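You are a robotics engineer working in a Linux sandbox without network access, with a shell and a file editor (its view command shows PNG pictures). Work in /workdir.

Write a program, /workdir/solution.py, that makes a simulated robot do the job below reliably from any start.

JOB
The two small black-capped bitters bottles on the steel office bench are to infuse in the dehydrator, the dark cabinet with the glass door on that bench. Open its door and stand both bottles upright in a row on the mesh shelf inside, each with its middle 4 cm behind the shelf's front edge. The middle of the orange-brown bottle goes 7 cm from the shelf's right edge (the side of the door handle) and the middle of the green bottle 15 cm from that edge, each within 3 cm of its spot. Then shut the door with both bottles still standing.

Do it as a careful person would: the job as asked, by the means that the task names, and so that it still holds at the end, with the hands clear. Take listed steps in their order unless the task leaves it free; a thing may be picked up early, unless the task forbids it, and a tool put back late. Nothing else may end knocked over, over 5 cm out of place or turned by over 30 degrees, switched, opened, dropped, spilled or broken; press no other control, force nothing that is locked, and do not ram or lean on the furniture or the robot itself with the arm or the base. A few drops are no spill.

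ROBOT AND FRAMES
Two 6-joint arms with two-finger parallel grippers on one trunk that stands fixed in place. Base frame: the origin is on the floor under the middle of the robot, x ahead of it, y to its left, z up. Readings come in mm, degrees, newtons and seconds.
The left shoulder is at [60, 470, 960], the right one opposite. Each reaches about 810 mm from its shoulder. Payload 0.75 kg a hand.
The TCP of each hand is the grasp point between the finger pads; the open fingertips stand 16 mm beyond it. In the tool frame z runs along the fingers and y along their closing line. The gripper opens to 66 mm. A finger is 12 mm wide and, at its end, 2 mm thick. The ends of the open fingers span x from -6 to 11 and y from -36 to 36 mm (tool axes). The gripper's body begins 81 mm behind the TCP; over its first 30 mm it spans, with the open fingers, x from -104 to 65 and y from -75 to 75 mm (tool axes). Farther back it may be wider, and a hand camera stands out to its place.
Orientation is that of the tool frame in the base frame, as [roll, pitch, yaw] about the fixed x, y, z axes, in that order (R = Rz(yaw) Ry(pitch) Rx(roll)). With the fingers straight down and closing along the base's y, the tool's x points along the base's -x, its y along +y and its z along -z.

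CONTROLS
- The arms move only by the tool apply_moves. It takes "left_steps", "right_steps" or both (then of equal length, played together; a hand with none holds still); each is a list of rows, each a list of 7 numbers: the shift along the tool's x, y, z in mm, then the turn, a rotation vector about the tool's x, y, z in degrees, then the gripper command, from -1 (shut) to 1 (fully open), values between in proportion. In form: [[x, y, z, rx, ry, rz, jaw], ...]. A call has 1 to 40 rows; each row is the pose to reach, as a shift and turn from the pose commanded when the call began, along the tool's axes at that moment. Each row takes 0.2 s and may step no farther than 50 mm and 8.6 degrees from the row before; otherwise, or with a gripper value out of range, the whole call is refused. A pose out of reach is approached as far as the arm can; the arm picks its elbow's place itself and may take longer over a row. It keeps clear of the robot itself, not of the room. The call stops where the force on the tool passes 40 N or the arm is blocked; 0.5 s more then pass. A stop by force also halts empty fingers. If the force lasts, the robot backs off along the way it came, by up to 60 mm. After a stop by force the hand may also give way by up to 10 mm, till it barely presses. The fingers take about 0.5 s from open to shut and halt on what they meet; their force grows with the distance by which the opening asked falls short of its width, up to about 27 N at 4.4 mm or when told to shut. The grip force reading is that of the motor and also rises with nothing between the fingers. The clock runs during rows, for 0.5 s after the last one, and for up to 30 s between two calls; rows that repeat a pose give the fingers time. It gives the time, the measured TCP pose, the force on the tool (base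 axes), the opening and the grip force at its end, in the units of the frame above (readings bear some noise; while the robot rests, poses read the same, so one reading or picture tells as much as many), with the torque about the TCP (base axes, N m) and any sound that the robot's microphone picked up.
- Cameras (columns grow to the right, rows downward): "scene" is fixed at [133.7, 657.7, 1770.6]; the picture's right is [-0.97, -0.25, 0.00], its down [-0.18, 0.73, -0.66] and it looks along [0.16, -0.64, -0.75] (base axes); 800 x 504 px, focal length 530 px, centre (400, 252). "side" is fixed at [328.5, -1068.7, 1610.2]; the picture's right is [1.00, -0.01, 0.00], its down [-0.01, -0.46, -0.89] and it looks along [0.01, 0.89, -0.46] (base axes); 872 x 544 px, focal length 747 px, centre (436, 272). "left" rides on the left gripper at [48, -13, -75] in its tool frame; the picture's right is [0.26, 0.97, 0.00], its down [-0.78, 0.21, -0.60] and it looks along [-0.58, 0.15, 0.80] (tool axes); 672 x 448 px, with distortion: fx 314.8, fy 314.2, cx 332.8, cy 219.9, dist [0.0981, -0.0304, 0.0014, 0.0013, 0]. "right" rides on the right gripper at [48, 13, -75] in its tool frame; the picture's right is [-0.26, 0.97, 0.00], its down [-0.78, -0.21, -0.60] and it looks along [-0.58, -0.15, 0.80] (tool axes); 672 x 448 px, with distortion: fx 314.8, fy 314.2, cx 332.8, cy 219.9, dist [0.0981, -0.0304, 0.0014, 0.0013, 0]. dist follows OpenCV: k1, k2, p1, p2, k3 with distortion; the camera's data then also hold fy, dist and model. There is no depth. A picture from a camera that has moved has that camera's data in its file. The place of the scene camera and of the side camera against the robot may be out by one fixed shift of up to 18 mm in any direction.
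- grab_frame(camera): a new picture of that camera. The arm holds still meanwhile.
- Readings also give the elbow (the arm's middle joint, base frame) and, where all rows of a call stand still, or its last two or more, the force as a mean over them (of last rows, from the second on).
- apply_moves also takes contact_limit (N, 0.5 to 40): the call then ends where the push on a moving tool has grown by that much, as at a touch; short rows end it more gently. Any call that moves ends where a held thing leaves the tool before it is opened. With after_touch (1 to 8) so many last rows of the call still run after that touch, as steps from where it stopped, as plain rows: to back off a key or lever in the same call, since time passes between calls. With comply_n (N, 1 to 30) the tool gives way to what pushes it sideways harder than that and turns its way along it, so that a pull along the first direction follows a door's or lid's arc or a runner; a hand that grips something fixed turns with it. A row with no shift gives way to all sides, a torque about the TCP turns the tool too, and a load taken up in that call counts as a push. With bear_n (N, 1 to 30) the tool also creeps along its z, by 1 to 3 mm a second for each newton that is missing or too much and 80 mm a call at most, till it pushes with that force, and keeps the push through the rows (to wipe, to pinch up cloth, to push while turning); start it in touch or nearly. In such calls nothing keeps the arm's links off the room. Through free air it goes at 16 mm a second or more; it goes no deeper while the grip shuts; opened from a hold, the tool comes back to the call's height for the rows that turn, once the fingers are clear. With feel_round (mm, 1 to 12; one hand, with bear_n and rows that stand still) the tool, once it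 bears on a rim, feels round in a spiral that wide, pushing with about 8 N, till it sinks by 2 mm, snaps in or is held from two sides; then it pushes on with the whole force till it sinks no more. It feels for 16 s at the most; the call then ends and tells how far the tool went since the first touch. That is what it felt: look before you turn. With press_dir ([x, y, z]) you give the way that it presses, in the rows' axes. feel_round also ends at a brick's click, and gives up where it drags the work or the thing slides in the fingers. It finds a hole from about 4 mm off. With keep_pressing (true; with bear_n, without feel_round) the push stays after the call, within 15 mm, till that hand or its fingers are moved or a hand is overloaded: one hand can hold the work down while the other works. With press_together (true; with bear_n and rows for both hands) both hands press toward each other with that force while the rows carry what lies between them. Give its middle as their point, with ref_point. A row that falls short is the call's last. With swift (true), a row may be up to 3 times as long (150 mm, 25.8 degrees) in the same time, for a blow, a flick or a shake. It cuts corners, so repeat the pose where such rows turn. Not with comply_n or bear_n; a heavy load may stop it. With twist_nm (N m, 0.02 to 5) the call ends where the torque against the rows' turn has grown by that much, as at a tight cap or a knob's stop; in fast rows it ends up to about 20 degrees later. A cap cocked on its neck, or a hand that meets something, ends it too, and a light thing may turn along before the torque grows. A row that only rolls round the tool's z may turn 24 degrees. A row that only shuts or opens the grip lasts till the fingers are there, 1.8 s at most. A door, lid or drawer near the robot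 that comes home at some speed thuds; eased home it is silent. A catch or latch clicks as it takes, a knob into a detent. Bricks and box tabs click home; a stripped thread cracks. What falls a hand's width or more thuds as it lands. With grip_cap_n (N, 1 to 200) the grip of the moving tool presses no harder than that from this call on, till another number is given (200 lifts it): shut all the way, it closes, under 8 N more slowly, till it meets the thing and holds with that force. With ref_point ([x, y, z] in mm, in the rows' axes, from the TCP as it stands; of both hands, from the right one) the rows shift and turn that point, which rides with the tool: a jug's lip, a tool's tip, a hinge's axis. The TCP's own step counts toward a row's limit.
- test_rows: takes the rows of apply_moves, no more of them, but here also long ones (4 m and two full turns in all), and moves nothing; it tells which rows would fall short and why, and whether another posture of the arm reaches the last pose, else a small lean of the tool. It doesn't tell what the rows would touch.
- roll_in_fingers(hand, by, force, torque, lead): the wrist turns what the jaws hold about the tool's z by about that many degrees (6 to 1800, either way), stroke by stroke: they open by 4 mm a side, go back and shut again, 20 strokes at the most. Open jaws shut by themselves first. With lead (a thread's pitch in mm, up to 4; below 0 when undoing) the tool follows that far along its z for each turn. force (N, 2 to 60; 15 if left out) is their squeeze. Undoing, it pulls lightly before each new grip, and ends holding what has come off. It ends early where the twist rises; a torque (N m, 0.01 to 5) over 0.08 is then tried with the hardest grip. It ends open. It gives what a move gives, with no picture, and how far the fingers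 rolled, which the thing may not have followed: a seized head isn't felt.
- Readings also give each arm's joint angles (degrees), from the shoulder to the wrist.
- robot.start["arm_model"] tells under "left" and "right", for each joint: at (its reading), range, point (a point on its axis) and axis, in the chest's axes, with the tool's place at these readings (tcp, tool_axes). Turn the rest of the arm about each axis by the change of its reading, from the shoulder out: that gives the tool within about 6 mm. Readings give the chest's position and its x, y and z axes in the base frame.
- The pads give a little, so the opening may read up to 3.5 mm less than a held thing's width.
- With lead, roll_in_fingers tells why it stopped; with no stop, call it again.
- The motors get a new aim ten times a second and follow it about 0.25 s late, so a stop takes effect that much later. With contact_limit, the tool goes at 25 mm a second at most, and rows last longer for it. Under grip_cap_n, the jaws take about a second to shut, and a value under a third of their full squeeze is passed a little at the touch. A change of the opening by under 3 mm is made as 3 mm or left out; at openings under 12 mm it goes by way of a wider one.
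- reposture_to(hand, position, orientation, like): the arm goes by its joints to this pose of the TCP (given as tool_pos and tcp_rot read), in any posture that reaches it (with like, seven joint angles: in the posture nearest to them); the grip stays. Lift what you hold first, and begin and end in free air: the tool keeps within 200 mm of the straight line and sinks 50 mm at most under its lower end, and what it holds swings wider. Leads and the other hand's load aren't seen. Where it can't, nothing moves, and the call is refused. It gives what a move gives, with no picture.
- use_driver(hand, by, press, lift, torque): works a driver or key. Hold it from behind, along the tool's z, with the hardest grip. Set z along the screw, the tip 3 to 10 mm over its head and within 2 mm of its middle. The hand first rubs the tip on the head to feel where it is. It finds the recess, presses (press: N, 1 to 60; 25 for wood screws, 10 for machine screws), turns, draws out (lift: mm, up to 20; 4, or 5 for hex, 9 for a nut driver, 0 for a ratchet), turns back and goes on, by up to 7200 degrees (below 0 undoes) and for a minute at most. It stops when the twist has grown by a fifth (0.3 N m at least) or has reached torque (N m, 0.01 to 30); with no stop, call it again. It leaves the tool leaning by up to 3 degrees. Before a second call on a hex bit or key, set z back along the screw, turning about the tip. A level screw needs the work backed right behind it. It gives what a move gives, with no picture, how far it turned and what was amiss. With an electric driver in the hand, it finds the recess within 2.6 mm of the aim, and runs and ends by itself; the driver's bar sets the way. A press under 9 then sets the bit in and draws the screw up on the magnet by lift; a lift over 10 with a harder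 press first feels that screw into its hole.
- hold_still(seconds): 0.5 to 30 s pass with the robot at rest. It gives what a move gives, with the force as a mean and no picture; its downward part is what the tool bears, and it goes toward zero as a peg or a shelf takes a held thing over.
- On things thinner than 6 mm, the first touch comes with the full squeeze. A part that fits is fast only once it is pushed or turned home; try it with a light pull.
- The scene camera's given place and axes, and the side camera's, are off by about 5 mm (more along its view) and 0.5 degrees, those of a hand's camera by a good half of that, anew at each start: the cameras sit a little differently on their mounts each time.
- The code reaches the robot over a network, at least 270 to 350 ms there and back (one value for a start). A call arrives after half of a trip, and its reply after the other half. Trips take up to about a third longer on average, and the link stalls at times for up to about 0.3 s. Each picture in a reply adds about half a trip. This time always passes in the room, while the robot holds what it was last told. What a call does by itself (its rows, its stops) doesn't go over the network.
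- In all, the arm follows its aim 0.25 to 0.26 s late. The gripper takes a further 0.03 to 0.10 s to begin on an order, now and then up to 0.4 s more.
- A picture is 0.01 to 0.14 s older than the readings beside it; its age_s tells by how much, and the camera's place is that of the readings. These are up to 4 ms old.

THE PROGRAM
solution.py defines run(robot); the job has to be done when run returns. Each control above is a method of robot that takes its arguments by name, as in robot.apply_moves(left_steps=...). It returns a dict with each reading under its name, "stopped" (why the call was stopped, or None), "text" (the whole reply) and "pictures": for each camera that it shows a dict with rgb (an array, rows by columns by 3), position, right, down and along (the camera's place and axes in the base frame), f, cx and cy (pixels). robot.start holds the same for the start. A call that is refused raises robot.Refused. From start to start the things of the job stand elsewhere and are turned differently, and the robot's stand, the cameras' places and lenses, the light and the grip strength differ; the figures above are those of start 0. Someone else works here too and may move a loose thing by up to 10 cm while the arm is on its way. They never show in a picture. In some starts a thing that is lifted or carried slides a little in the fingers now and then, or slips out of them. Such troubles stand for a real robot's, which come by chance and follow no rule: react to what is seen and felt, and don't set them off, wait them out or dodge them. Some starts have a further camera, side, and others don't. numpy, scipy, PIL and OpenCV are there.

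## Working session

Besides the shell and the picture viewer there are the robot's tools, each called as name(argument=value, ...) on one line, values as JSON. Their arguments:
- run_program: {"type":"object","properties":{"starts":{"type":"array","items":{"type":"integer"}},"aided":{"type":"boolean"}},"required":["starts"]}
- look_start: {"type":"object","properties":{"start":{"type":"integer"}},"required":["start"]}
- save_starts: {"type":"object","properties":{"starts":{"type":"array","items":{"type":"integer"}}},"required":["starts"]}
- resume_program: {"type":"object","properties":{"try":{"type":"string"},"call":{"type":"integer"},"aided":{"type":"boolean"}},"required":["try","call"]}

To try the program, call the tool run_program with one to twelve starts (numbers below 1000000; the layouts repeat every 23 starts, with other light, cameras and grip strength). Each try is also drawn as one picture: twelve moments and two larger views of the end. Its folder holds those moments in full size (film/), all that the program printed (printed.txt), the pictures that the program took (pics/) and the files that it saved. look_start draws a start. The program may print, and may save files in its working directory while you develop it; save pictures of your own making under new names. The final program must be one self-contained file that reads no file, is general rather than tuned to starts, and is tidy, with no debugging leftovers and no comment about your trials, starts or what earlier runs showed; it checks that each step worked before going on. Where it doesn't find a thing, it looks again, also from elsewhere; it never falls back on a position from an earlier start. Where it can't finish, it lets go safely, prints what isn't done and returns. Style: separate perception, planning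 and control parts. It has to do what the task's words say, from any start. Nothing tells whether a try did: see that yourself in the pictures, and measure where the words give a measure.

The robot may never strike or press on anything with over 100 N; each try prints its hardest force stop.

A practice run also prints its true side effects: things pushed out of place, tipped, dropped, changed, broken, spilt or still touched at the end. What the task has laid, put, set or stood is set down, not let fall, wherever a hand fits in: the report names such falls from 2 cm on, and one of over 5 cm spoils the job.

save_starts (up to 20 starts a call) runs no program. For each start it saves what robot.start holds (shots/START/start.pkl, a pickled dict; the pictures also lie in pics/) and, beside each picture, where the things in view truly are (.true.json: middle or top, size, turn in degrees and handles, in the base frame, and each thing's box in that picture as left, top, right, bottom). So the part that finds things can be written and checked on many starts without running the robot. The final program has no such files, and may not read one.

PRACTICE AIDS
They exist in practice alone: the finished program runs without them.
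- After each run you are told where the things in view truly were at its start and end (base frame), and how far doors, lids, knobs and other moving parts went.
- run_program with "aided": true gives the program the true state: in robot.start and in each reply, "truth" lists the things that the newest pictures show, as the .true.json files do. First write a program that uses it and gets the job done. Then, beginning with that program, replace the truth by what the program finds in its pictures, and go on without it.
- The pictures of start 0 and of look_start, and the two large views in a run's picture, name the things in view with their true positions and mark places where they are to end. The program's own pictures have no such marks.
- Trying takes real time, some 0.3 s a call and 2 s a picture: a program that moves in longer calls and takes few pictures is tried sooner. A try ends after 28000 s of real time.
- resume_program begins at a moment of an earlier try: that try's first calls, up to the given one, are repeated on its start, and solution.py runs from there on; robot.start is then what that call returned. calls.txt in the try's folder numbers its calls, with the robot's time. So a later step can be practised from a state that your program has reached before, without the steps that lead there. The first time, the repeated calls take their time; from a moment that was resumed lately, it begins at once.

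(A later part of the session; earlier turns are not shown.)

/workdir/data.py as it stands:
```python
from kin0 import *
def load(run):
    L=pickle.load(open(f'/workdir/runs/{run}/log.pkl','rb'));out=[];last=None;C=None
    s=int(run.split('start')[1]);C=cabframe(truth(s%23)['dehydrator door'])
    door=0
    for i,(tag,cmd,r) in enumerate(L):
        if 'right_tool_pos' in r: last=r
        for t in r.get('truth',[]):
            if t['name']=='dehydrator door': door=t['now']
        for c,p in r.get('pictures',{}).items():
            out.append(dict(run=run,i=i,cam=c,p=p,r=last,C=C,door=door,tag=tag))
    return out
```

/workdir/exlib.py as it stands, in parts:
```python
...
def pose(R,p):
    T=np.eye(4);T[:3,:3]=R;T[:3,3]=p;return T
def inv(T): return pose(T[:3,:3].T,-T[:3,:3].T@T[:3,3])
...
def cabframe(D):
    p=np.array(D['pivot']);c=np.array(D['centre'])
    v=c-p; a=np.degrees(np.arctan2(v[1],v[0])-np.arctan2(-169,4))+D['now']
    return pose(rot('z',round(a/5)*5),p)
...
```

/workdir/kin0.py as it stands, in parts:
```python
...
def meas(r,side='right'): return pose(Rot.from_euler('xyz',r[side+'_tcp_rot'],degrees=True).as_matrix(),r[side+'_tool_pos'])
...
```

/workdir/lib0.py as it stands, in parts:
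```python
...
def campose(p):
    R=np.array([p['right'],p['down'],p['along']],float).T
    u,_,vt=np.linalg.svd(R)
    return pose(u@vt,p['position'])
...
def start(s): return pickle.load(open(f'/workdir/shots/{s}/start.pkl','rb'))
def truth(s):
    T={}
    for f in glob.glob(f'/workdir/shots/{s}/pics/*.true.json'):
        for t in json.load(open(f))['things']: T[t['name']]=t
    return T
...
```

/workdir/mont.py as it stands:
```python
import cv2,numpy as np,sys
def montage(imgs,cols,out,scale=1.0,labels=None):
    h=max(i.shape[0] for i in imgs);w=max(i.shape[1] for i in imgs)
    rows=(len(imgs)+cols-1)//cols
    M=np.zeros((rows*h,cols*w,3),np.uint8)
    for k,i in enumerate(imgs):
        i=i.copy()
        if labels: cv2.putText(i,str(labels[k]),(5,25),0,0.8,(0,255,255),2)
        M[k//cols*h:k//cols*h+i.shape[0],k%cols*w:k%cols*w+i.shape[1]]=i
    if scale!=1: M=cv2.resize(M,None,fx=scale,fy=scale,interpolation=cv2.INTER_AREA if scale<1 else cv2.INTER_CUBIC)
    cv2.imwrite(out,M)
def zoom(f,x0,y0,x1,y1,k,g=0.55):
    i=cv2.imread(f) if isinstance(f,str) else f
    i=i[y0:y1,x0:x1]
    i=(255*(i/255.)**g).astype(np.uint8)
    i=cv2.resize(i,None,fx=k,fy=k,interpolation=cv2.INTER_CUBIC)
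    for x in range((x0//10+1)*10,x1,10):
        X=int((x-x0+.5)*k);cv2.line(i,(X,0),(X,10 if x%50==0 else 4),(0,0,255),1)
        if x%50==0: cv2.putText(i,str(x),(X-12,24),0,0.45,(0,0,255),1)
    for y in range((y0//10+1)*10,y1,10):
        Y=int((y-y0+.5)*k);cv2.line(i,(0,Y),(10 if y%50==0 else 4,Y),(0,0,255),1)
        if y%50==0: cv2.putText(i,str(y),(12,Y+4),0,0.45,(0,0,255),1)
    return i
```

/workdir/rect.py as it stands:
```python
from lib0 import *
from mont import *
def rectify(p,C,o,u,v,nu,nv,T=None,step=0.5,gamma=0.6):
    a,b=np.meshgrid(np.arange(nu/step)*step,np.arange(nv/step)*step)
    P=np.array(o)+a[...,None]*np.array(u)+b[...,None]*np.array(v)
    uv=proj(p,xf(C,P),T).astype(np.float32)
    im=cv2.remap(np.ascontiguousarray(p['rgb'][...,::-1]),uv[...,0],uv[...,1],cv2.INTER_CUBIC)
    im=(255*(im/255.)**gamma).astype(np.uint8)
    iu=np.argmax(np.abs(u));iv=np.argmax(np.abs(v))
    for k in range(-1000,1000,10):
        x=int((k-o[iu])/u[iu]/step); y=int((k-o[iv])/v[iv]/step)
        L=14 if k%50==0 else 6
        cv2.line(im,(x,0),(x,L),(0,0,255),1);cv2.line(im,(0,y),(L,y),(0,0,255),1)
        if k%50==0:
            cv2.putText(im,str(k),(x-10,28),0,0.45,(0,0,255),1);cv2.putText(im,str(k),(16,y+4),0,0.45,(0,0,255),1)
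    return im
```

View /workdir/v/a.png

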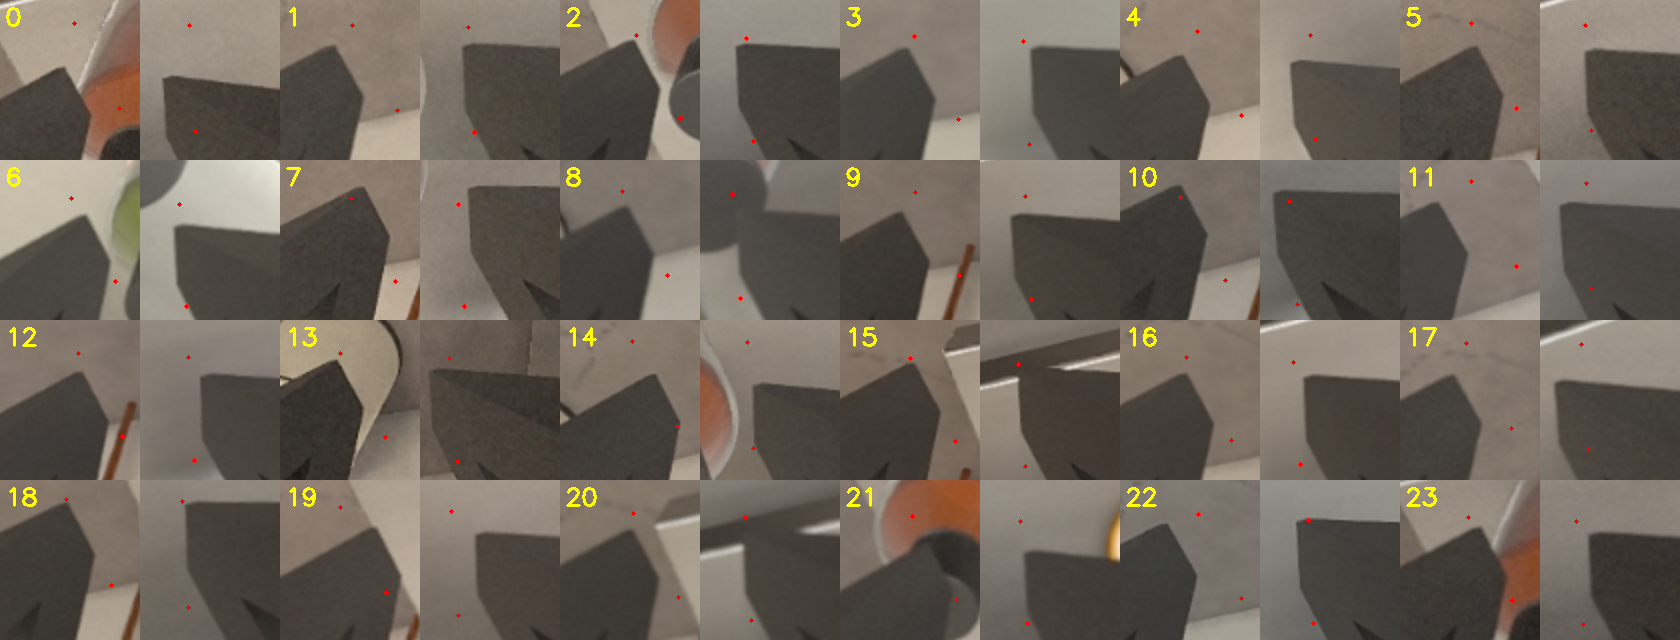

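```bash
cd /workdir; cat > meas1.py <<'E'
from ba2 import *
from rect import rectify
p,K=pickle.load(open('ba3.pkl','rb'));KT={(a,b):T for a,b,T in K}
D={(d['run'],d['i']):d for r in ['003_start0','004_start3','004_start12'] for d in load(r) if d['cam']=='right'}
out=[]
for key,b in [(('004_start3',40),[-36,-384]),(('004_start12',38),[-145,-392]),(('003_start0',27),[-37,-380])]:
    d=D[key];T=KT[key];v=np.array([*b,0])-T[:3,3];v[2]=0;v/=np.linalg.norm(v)
    B=pose(np.array([v,np.cross([0,0,1],v),[0,0,1]]).T,[*b,0]);print(T[:3,3])
    out.append(rectify(d['p'],B,[0,60,160],[0,-1,0],[0,0,-1],120,180,T,0.25))
for d in D.values(): print(np.round((inv(meas(d['r']))@campose(d['p']))[:3,3],1),end=' ') if d['i']%9==0 else 0
montage(out,3,'v/a.png')
out=[]
for s,c_ in [(9,'scene'),(3,'scene'),(13,'scene')]:
    d=start(s);C=cabframe(truth(s)['dehydrator door'])
    out.append(rectify(d['pictures'][c_],C,[450,50,0],[0,-1,0],[-1,0,0],600,700,step=1.2))
for s,c_ in [(9,'scene'),(3,'scene'),(13,'scene')]:
    d=start(s);C=cabframe(truth(s)['dehydrator door'])
    out.append(rectify(d['pictures'][c_],C,[450,50,330],[0,-1,0],[-1,0,0],600,520,step=1.2))
montage(out,3,'v/b.png')
E
python meas1.py
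```

```text
[-274.06 -289.22  244.06]
[-423.78 -240.93  208.04]
[-298.78 -208.8   231.4 ]
[ 47.4  11.6 -74.5] [ 49.5  12.  -75.2] [ 48.9  12.8 -76.2] [ 48.9  12.4 -75.8] [ 47.6  11.9 -76.3] [ 50.4  11.3 -75.4] [ 48.7  12.  -76. ] [ 48.4  11.8 -75.8] [ 47.9  11.3 -76.2] 
```

View /workdir/v/a.png

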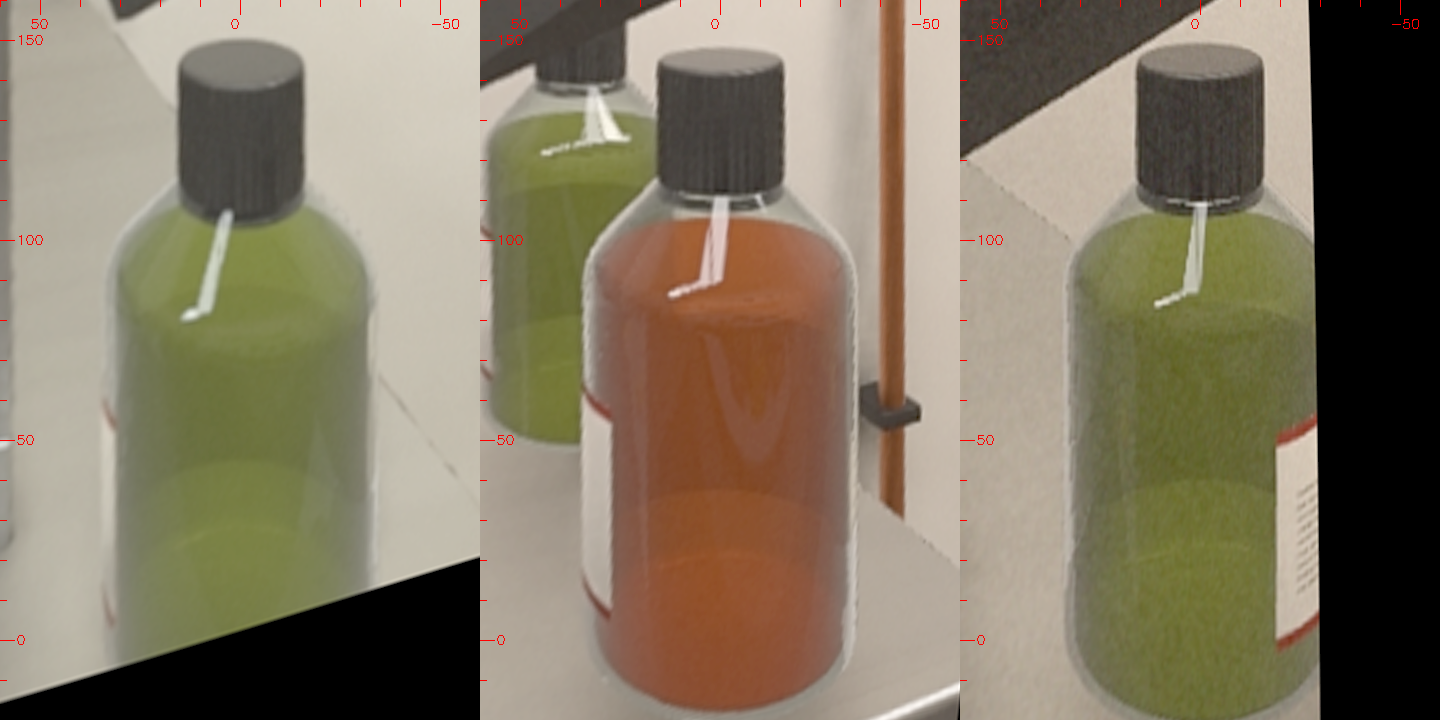

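View /workdir/v/b.png

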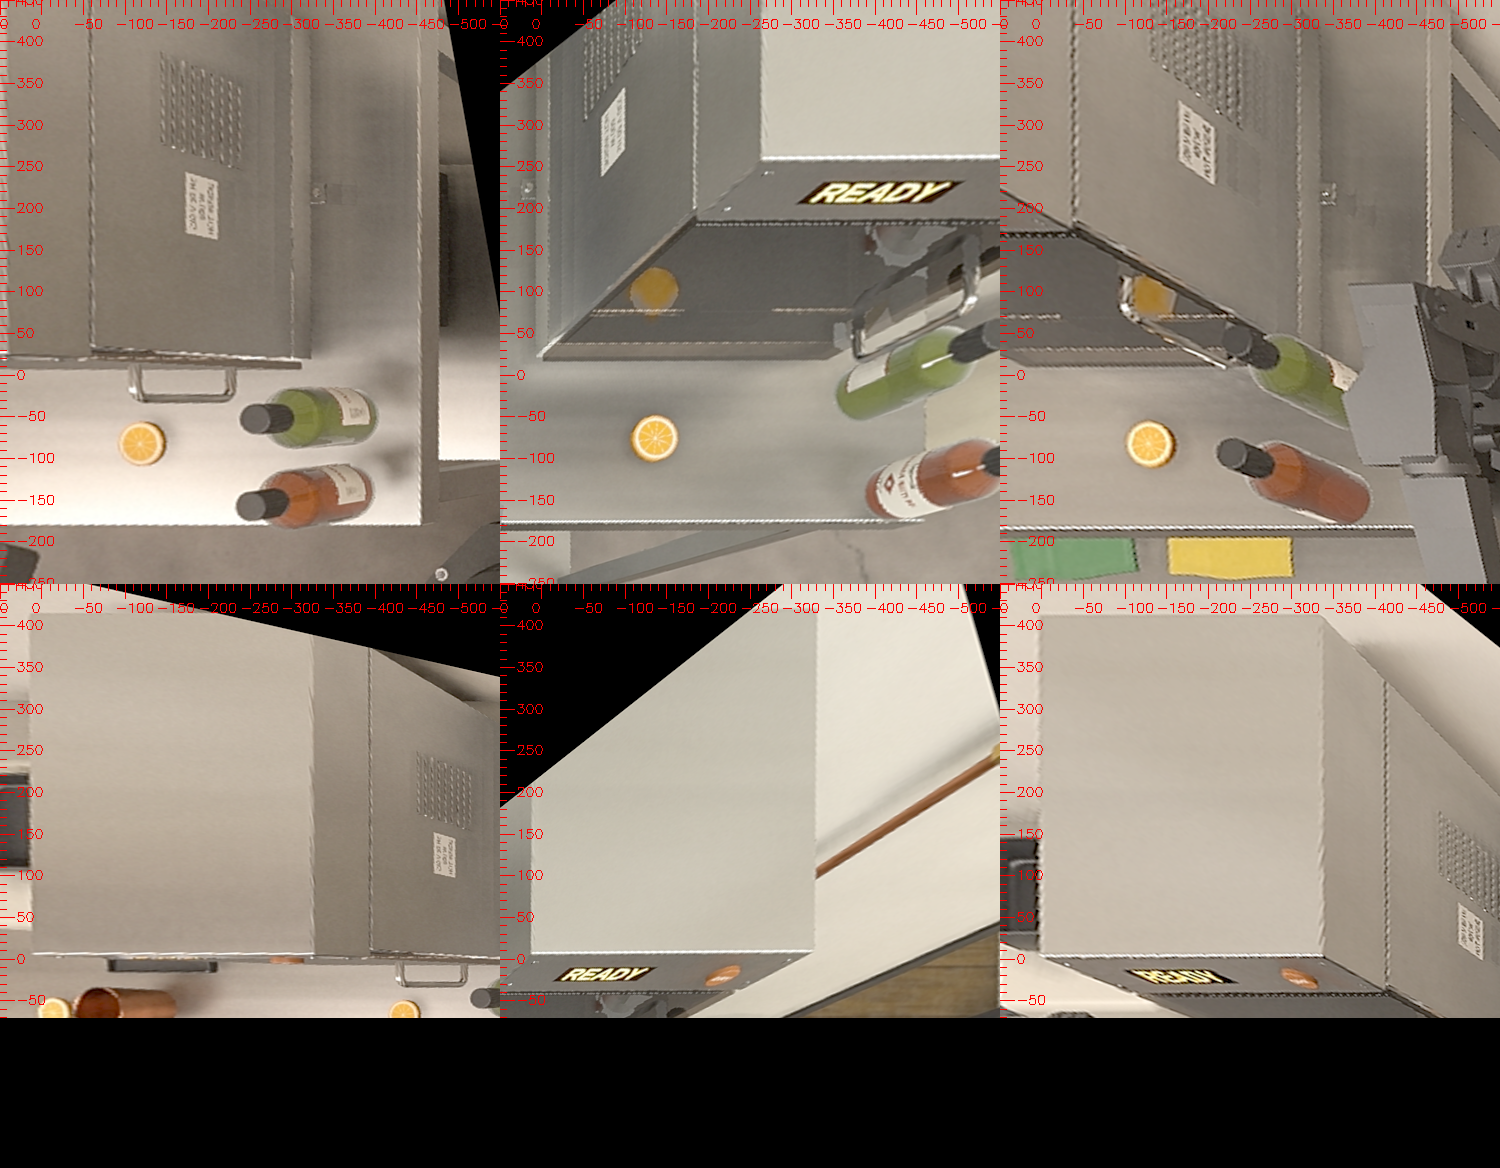

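```bash
cd /workdir; ls; wc -l *.py; cat lib0.py; cat kin0.py
```

```text
ba.py
ba2.pkl
ba2.py
ba3.pkl
ba3.py
cal.py
cal2.py
data.py
exlib.py
fing.py
kin0.py
lib0.py
meas1.py
mont.py
pics
rect.py
runs
shots
solution.py
start0
summ.py
tips.py
v
   41 ba.py
  108 ba2.py
   35 ba3.py
   43 cal.py
   21 cal2.py
   12 data.py
   58 exlib.py
   21 fing.py
   31 kin0.py
   29 lib0.py
   19 meas1.py
   23 mont.py
   16 rect.py
   86 solution.py
   18 summ.py
   20 tips.py
  581 total
import numpy as np, cv2, pickle, json, glob
from scipy.spatial.transform import Rotation as Rot
def pose(R,p):
    T=np.eye(4);T[:3,:3]=R;T[:3,3]=p;return T
def inv(T):
    return pose(T[:3,:3].T,-T[:3,:3].T@T[:3,3])
def rz(a): return Rot.from_euler('z',a,degrees=True).as_matrix()
def xf(T,P): return np.asarray(P,float)@T[:3,:3].T+T[:3,3]
def campose(p):
    R=np.array([p['right'],p['down'],p['along']],float).T
    u,_,vt=np.linalg.svd(R)
    return pose(u@vt,p['position'])
def proj(p,P,T=None):
    T=campose(p) if T is None else T
    c=xf(inv(T),P); x=c[...,0]/c[...,2];y=c[...,1]/c[...,2]
    if 'dist' in p:
        k1,k2,p1,p2,k3=p['dist'];r=x*x+y*y;g=1+k1*r+k2*r*r+k3*r**3
        x,y=x*g+2*p1*x*y+p2*(r+2*x*x),y*g+p1*(r+2*y*y)+2*p2*x*y
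    return np.stack([p['f']*x+p['cx'],p.get('fy',p['f'])*y+p['cy']],-1)
def start(s): return pickle.load(open(f'/workdir/shots/{s}/start.pkl','rb'))
def truth(s):
    T={}
    for f in glob.glob(f'/workdir/shots/{s}/pics/*.true.json'):
        for t in json.load(open(f))['things']: T[t['name']]=t
    return T
def cabframe(D):
    p=np.array(D['pivot']);c=np.array(D['centre'])
    v=c-p; a=np.degrees(np.arctan2(v[1],v[0])-np.arctan2(-169,4))+D['now']
    return pose(rz(round(a/5)*5),p)
from lib0 import *
np.set_printoptions(precision=2,suppress=True,linewidth=200)
def Ry(a): return Rot.from_euler('y',a,degrees=True).as_matrix()
L1=np.array([59.55,0,300]);L2=300.;L3=199.75
def fk(q,side='right',L3=L3):
    sg=1 if side=='right' else -1
    a0,a1,a3,a4,a5,a6=sg*q[0],q[1],q[3],sg*q[4],q[5],sg*q[6]
    R=rz(a0)@Ry(a1);p=np.array([60,-470.*sg,960])+R@L1
    R=R@Ry(a3);p=p+R[:,2]*L2
    R=R@rz(a4)@Ry(a5)@rz(a6)
    return pose(R,p+R[:,2]*L3)
def ik(T,side='right'):
    sg=1 if side=='right' else -1
    w=T[:3,3]-T[:3,2]*L3-[60,-470.*sg,960]
    a0=np.degrees(np.arctan2(w[1],w[0]));r=np.hypot(w[0],w[1]);d=np.linalg.norm(w);l1=np.linalg.norm(L1);off=np.degrees(np.arctan2(L1[0],L1[2]))
    c=(d*d-l1*l1-L2*L2)/(2*l1*L2)
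    if c>1: return None
    e=np.degrees(np.arccos(c));a3=e+off
    a1=np.degrees(np.arctan2(r,w[2]))-np.degrees(np.arctan2(L2*np.sin(np.radians(e)),l1+L2*c))-off
    M=(rz(a0)@Ry(a1+a3)).T@T[:3,:3]
    a4,a5,a6=Rot.from_matrix(M).as_euler('ZYZ',degrees=True)
    return np.array([sg*a0,a1,0,a3,sg*a4,a5,sg*a6])
def meas(r,side='right'): return pose(Rot.from_euler('xyz',r[side+'_tcp_rot'],degrees=True).as_matrix(),r[side+'_tool_pos'])
if __name__=='__main__':
  for f,n in (('003_start0',22),('004_start12',29)):
    L=pickle.load(open(f'runs/{f}/log.pkl','rb'));last=None
    for tag,cmd,r in L[:n]:
        if 'right_tool_pos' not in r: continue
        q=np.array(r['right_joint angles']);T=fk(q);M=meas(r)
        qc=ik(cmd)
        print(tag.ljust(7),'fk-meas',T[:3,3]-M[:3,3],'lag',(qc-ik(M))[[0,1,3,4,5,6]],'moved',None if last is None else np.round(qc-last)[[0,1,3,4,5,6]]);last=qc
```

```bash
cd /workdir; cat exlib.py; cat ba2.py; cat data.py; cat mont.py
```

```text
import numpy as np, pickle
from scipy.spatial.transform import Rotation as Rot
np.set_printoptions(precision=1,suppress=True,linewidth=200)
def pose(R,p):
    T=np.eye(4);T[:3,:3]=R;T[:3,3]=p;return T
def inv(T): return pose(T[:3,:3].T,-T[:3,:3].T@T[:3,3])
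def rot(ax,a): return Rot.from_euler(ax,a,degrees=True).as_matrix()
def xf(T,P): return np.asarray(P,float)@T[:3,:3].T+T[:3,3]
def trot(yaw,pitch,up=False):
    R=rot('z',yaw)@rot('y',90+pitch)
    return R@rot('z',180) if up else R
def rv(R): return Rot.from_matrix(R).as_rotvec(degrees=True)
def cabframe(D):
    p=np.array(D['pivot']);c=np.array(D['centre'])
    v=c-p; a=np.degrees(np.arctan2(v[1],v[0])-np.arctan2(-169,4))+D['now']
    return pose(rot('z',round(a/5)*5),p)
def things(r):
    t=r.get('truth')
    if isinstance(t,dict): t=t.get('things',t)
    return {x['name']:x for x in (t or [])}
LOG=[]
class Arm:
    def __init__(s,robot,side):
        s.robot=robot;s.side=side;s.r=robot.start;s.cmd=s.meas();s.jaw=1
    def meas(s):
        return pose(Rot.from_euler('xyz',s.r[s.side+'_tcp_rot'],degrees=True).as_matrix(),s.r[s.side+'_tool_pos'])
    def report(s,tag):
        M=s.meas();r=s.r
        print(tag,'t',r['clock'],'stop',r['stopped'],'pos',M[:3,3],'err',M[:3,3]-s.cmd[:3,3],rv(M[:3,:3]@s.cmd[:3,:3].T),'F',r[s.side+'_force'],'w',r[s.side+'_grip_width'],r[s.side+'_gripper_force'],'q',np.array(r[s.side+'_joint angles']),list(r.get('pictures',{})),[l for l in r['text'].split('\n') if 'sound' in l or 'hear' in l])
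        LOG.append((tag,s.cmd.copy(),r))
    def path(s,Ts,jaw=None,step=30,rstep=6,tag='',**kw):
        if jaw is not None: s.jaw=jaw
        P=[];A=s.cmd
        for B in Ts:
            w=rv(A[:3,:3].T@B[:3,:3]);n=int(max(1,np.ceil(np.linalg.norm(B[:3,3]-A[:3,3])/step),np.ceil(np.linalg.norm(w)/rstep)))
            for k in range(1,n+1):
                P.append(pose(A[:3,:3]@Rot.from_rotvec(w*k/n,degrees=True).as_matrix(),A[:3,3]+(B[:3,3]-A[:3,3])*k/n))
            A=B
        for i in range(0,len(P),40):
            rows=[]
            for T in P[i:i+40]:
                D=inv(s.cmd)@T;rows.append([*map(float,D[:3,3]),*map(float,rv(D[:3,:3])),float(s.jaw)])
            s.r=s.robot.apply_moves(**{s.side+'_steps':rows},**kw)
            s.cmd=T
            s.report(tag)
            if s.r['stopped']:
                print(s.r['text']);s.cmd=s.meas();return False
        return True
    def grip(s,jaw,n=3,**kw):
        s.jaw=jaw
        s.r=s.robot.apply_moves(**{s.side+'_steps':[[0,0,0,0,0,0,jaw]]*n},**kw);s.report('grip')
    def repost(s,T,like=None):
        kw={} if like is None else dict(like=like)
        s.r=s.robot.reposture_to(hand=s.side,position=T[:3,3].tolist(),orientation=Rot.from_matrix(T[:3,:3]).as_euler('xyz',degrees=True).tolist(),**kw)
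        s.cmd=T;s.report('repost')
    def grab(s,cam=None,tag=''):
        r=s.robot.grab_frame(camera=cam or s.side);LOG.append(('grab '+tag,s.cmd.copy(),r));return r
def dump(): pickle.dump(LOG,open('log.pkl','wb'))
from data import *
from mont import *
from scipy.optimize import least_squares
from scipy.ndimage import map_coordinates, gaussian_filter
from scipy.sparse import lil_matrix
c=-166
P0=dict(px=-1,PW=168,pb=262,pt=329,d0=-66,d1=-176,dz0=282,dz1=308,kr=14,fx=8,W=168,Wi=160,sz=34,bz=5,rx=25,rw=147,rz=70,rb=62,tx=15,tw=40,tb=62,tt=92,dr=-335,dl=0,db=10,dx=0,fanr=60,fanw=10,fanx=332,hr=5)
def model(p,opened):
    S=[]
    def seg(n,a,b,B,k): 
        t=((np.arange(k)+.5)/k)[:,None];a=np.array(a,float);b=np.array(b,float)
        for q in a+(b-a)*t: S.append((n,q,(b-a)/np.linalg.norm(b-a),np.array(B,float)))
    X,Y,Z=np.eye(3);N=np.zeros(3);px=p['px']
    seg('dtop',[px,p['d0'],p['dz1']],[px,p['d1'],p['dz1']],Z,14);seg('dbot',[px,p['d0'],p['dz0']],[px,p['d1'],p['dz0']],-Z,14)
    seg('dl',[px,p['d0'],p['dz0']+2],[px,p['d0'],p['dz1']-2],Y,6);seg('dr',[px,p['d1'],p['dz0']+2],[px,p['d1'],p['dz1']-2],-Y,6)
    seg('pb',[px,c+160,p['pb']],[px,c-160,p['pb']],Z,30);seg('pt',[px,c+160,p['pt']],[px,c-160,p['pt']],N,30)
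    seg('pr',[px,c-p['PW'],266],[px,c-p['PW'],325],N,8);seg('pl',[px,c+p['PW'],266],[px,c+p['PW'],325],N,8)
    for a in np.radians(np.arange(0,360,20)):
        u=np.array([0,np.cos(a),np.sin(a)]);S.append(('key',np.array([-4.5,-266,295])+p['kr']*u,np.cross(X,u),-u))
    if opened:
        fx=p['fx']
        seg('sill',[fx,c+150,p['sz']],[fx,c-150,p['sz']],-Z,26)
        seg('wi',[fx,c-p['Wi'],45],[fx,c-p['Wi'],250],-Y,20);seg('wo',[fx,c-p['W'],15],[fx,c-p['W'],250],N,20)
        seg('wil',[fx,c+p['Wi'],45],[fx,c+p['Wi'],250],Y,20)
        seg('bot',[fx,c+150,p['bz']],[fx,c-150,p['bz']],N,20)
        for s in (1,-1):
            seg('rimt',[p['rx'],c+s*50,p['rz']],[p['rx'],c+s*135,p['rz']],-Z,10);seg('rimb',[p['rx'],c+s*50,p['rb']],[p['rx'],c+s*135,p['rb']],Z,10)
            seg('rime',[p['rx'],c+s*p['rw'],p['rb']+2],[p['rx'],c+s*p['rw'],p['rz']-2],-s*Y,2)
            seg('tabs',[p['tx'],c+s*p['tw'],p['rb']+2],[p['tx'],c+s*p['tw'],p['rz']-1],s*Y,3)
            for t in (1,-1):
                F=np.array([p['fanx'],c,170])
                seg('fan',F+s*p['fanw']*Y+t*18*Z,F+s*p['fanw']*Y+t*55*Z,-s*Y,3);seg('fan',F+s*p['fanw']*Z+t*18*Y,F+s*p['fanw']*Z+t*55*Y,-s*Z,3)
        seg('tabt',[p['tx'],c+35,p['tt']],[p['tx'],c-35,p['tt']],N,8);seg('tabb',[p['tx'],c+35,p['tb']],[p['tx'],c-35,p['tb']],Z,8)
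    else:
        dx=p['dx']
        seg('doorr',[dx,p['dr'],15],[dx,p['dr'],250],-Y,22);seg('doorl',[dx,p['dl'],15],[dx,p['dl'],250],Y,22);seg('doorb',[dx,-10,p['db']],[dx,-325,p['db']],-Z,26)
        for s in (1,-1): seg('bar',[-34,-306+s*p['hr'],95],[-34,-306+s*p['hr'],170],-s*Y,8)
    return np.array([s[0] for s in S]),*[np.array([s[k] for s in S]) for k in (1,2,3)]
def fmask(d):
    h=d['r']['right_grip_width']/2;p=d['p'];Tc=inv(meas(d['r']))@campose(p);M=np.zeros(p['rgb'].shape[:2],np.uint8)
    for sg in (1,-1):
        P=np.array([[-6,h,16],[11,h,16],[-6,h+3,16],[11,h+3,16],[23,h+2,-45],[23,h+22,-45],[-22,h,-60],[-22,h+26,-45],[28,h+34,-62],[23,h+2,-66]],float)*[1,sg,1]
        a=np.linspace(0,1,12)[:,None,None,None];Q=(P[:,None]*a+P[None]*(1-a)).reshape(-1,3)
        cc=xf(inv(Tc),Q);Q=Q[(cc[:,2]>5)&(np.hypot(cc[:,0],cc[:,1])<1.9*cc[:,2])]
        cv2.fillConvexPoly(M,cv2.convexHull(proj(p,Q,Tc).astype(np.int32)),1)
    M[:3]=M[-3:]=1;M[:,:3]=M[:,-3:]=1
    return cv2.dilate(M,np.ones((7,7),np.uint8))
def prep(d):
    rgb=d['p']['rgb'].astype(np.float32)
    d['g']=cv2.GaussianBlur(np.sqrt(rgb.mean(2)+4),(0,0),0.8)
    d['o']=cv2.GaussianBlur((rgb[...,0]-rgb[...,2])/(rgb.mean(2)+20)*6,(0,0),0.8)
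    d['m']=fmask(d)
def geom(d,T,m):
    n,P,t,B=m;p=d['p']
    uv=proj(p,P,T);tt=proj(p,P+t,T)-uv;nn=np.c_[-tt[:,1],tt[:,0]];nn/=np.linalg.norm(nn,axis=1)[:,None]
    pol=np.sign(((proj(p,P+B,T)-uv)*nn).sum(1))
    cc=xf(inv(T),P);H,W=d['m'].shape
    ok=(cc[:,2]>20)&(np.hypot(cc[:,0],cc[:,1])<1.5*cc[:,2])&(uv[:,0]>0)&(uv[:,0]<W-1)&(uv[:,1]>0)&(uv[:,1]<H-1)
    ok[ok]=d['m'][uv[ok,1].astype(int),uv[ok,0].astype(int)]==0
    return uv,nn,pol,ok
def profile(d,uv,nn,iskey,s):
    q=uv[:,None]+nn[:,None]*s[None,:,None]
    f=lambda im: map_coordinates(im,[q[...,1],q[...,0]],order=1,mode='nearest')
    return np.where(iskey[:,None],f(d['o']),f(d['g']))
def match(d,T,m,R):
    uv,nn,pol,ok=geom(d,T,m);s=np.arange(-R-1,R+1.01,.25)
    v=profile(d,uv,nn,m[0]=='key',s);g=(v[:,4:]-v[:,:-4]);s=s[2:-2]
    g=np.where(pol[:,None]==0,np.abs(g),g*pol[:,None])
    k=np.argmax(g*np.exp(-.5*(s/R)**2),1);i=np.arange(len(k))
    for _ in range(3):
        k=np.clip(k,1,len(s)-2);k=k+np.argmax(np.c_[g[i,k-1],g[i,k],g[i,k+1]],1)-1
    ok&=(g[i,k]>0.25)&(k>0)&(k<len(s)-1)
    return uv+nn*s[k][:,None],nn,ok
def delta(T,x): return pose(Rot.from_rotvec(x[3:],degrees=True).as_matrix()@T[:3,:3],T[:3,3]+x[:3])
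def coarse(d,T,m):
    uv,nn,pol,ok=geom(d,T,m);best=(-1,T)
    G=[[cv2.GaussianBlur(cv2.Sobel(d[k],-1,a,1-a)/8,(0,0),2)*(d['m']==0) for a in (1,0)] for k in 'go'];key=m[0]=='key'
    H,W=d['m'].shape
    for rzz in (-4,-2,0,2,4):
      for dz in (-15,0,15):
        A=T@pose(rz(rzz),[0,0,dz]);cc=xf(inv(A),m[1])
        a=np.arange(-8,8.1,.5);rv=np.stack(np.meshgrid(a,a,[0]),-1).reshape(-1,3);Rs=Rot.from_rotvec(rv,degrees=True).as_matrix()
        sel=(cc[:,2]>20)&(np.hypot(cc[:,0],cc[:,1])<1.5*cc[:,2])
        q=np.round(proj(d['p'],cc[sel]@Rs,np.eye(4))).astype(int);x=q[...,0].clip(0,W-1);y=q[...,1].clip(0,H-1)
        g=np.where(key[sel],G[1][0][y,x]*nn[sel,0]+G[1][1][y,x]*nn[sel,1],G[0][0][y,x]*nn[sel,0]+G[0][1][y,x]*nn[sel,1])
        sc=np.tanh(np.where(pol[sel]==0,np.abs(g)*.7,g*pol[sel])/.3).sum(1);k=sc.argmax()
        if sc[k]>best[0]: best=(sc[k],A@pose(Rs[k],[0,0,0]))
    return best[1]
def fit(d,T,m,Rs=(8,5,3,2)):
    for R in Rs:
        q,nn,ok=match(d,T,m,R)
        f=lambda x:np.r_[((proj(d['p'],m[1][ok],delta(T,x))-q[ok])*nn[ok]).sum(1),x[:3]/20,x[3:]/5]
        s=least_squares(f,np.zeros(6),loss='cauchy',f_scale=R/3);T=delta(T,s.x)
    return T,(np.abs(s.fun[:-6])<1).sum(),geom(d,T,m)[3].sum()
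def draw(d,T,m):
    im=(255*(d['p']['rgb'][...,::-1]/255.)**0.6).astype(np.uint8).copy();uv,nn,pol,ok=geom(d,T,m)
    for u in uv[ok]: cv2.circle(im,tuple((u*4).astype(int)),3,(0,0,255),-1,cv2.LINE_AA,2)
    return im
if __name__=='__main__':
    D=[d for r in ['003_start0','004_start3','004_start12'] for d in load(r) if d['cam']=='right' and (d['door']<1 or d['door']>55) and d['r']['right_grip_width']>35]
    K=[]
    for d in D:
        prep(d);m=model(P0,d['door']>1);d['T0']=inv(d['C'])@campose(d['p'])
        d['T'],n,v=fit(d,coarse(d,d['T0'],m),m)
        e=np.r_[d['T'][:3,3]-d['T0'][:3,3],Rot.from_matrix(d['T'][:3,:3]@d['T0'][:3,:3].T).as_rotvec(degrees=True)]
        print(d['run'],d['i'],n,v,e.round(1))
        if n>70: K.append(d)
    pickle.dump([(d['run'],d['i'],d['T']) for d in K],open('ba2.pkl','wb'))
from kin0 import *
def load(run):
    L=pickle.load(open(f'/workdir/runs/{run}/log.pkl','rb'));out=[];last=None;C=None
    s=int(run.split('start')[1]);C=cabframe(truth(s%23)['dehydrator door'])
    door=0
    for i,(tag,cmd,r) in enumerate(L):
        if 'right_tool_pos' in r: last=r
        for t in r.get('truth',[]):
            if t['name']=='dehydrator door': door=t['now']
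        for c,p in r.get('pictures',{}).items():
            out.append(dict(run=run,i=i,cam=c,p=p,r=last,C=C,door=door,tag=tag))
    return out
import cv2,numpy as np,sys
def montage(imgs,cols,out,scale=1.0,labels=None):
    h=max(i.shape[0] for i in imgs);w=max(i.shape[1] for i in imgs)
    rows=(len(imgs)+cols-1)//cols
    M=np.zeros((rows*h,cols*w,3),np.uint8)
    for k,i in enumerate(imgs):
        i=i.copy()
        if labels: cv2.putText(i,str(labels[k]),(5,25),0,0.8,(0,255,255),2)
        M[k//cols*h:k//cols*h+i.shape[0],k%cols*w:k%cols*w+i.shape[1]]=i
    if scale!=1: M=cv2.resize(M,None,fx=scale,fy=scale,interpolation=cv2.INTER_AREA if scale<1 else cv2.INTER_CUBIC)
    cv2.imwrite(out,M)
def zoom(f,x0,y0,x1,y1,k,g=0.55):
    i=cv2.imread(f) if isinstance(f,str) else f
    i=i[y0:y1,x0:x1]
    i=(255*(i/255.)**g).astype(np.uint8)
    i=cv2.resize(i,None,fx=k,fy=k,interpolation=cv2.INTER_CUBIC)
    for x in range((x0//10+1)*10,x1,10):
        X=int((x-x0+.5)*k);cv2.line(i,(X,0),(X,10 if x%50==0 else 4),(0,0,255),1)
        if x%50==0: cv2.putText(i,str(x),(X-12,24),0,0.45,(0,0,255),1)
    for y in range((y0//10+1)*10,y1,10):
        Y=int((y-y0+.5)*k);cv2.line(i,(0,Y),(10 if y%50==0 else 4,Y),(0,0,255),1)
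        if y%50==0: cv2.putText(i,str(y),(12,Y+4),0,0.45,(0,0,255),1)
    return i
```

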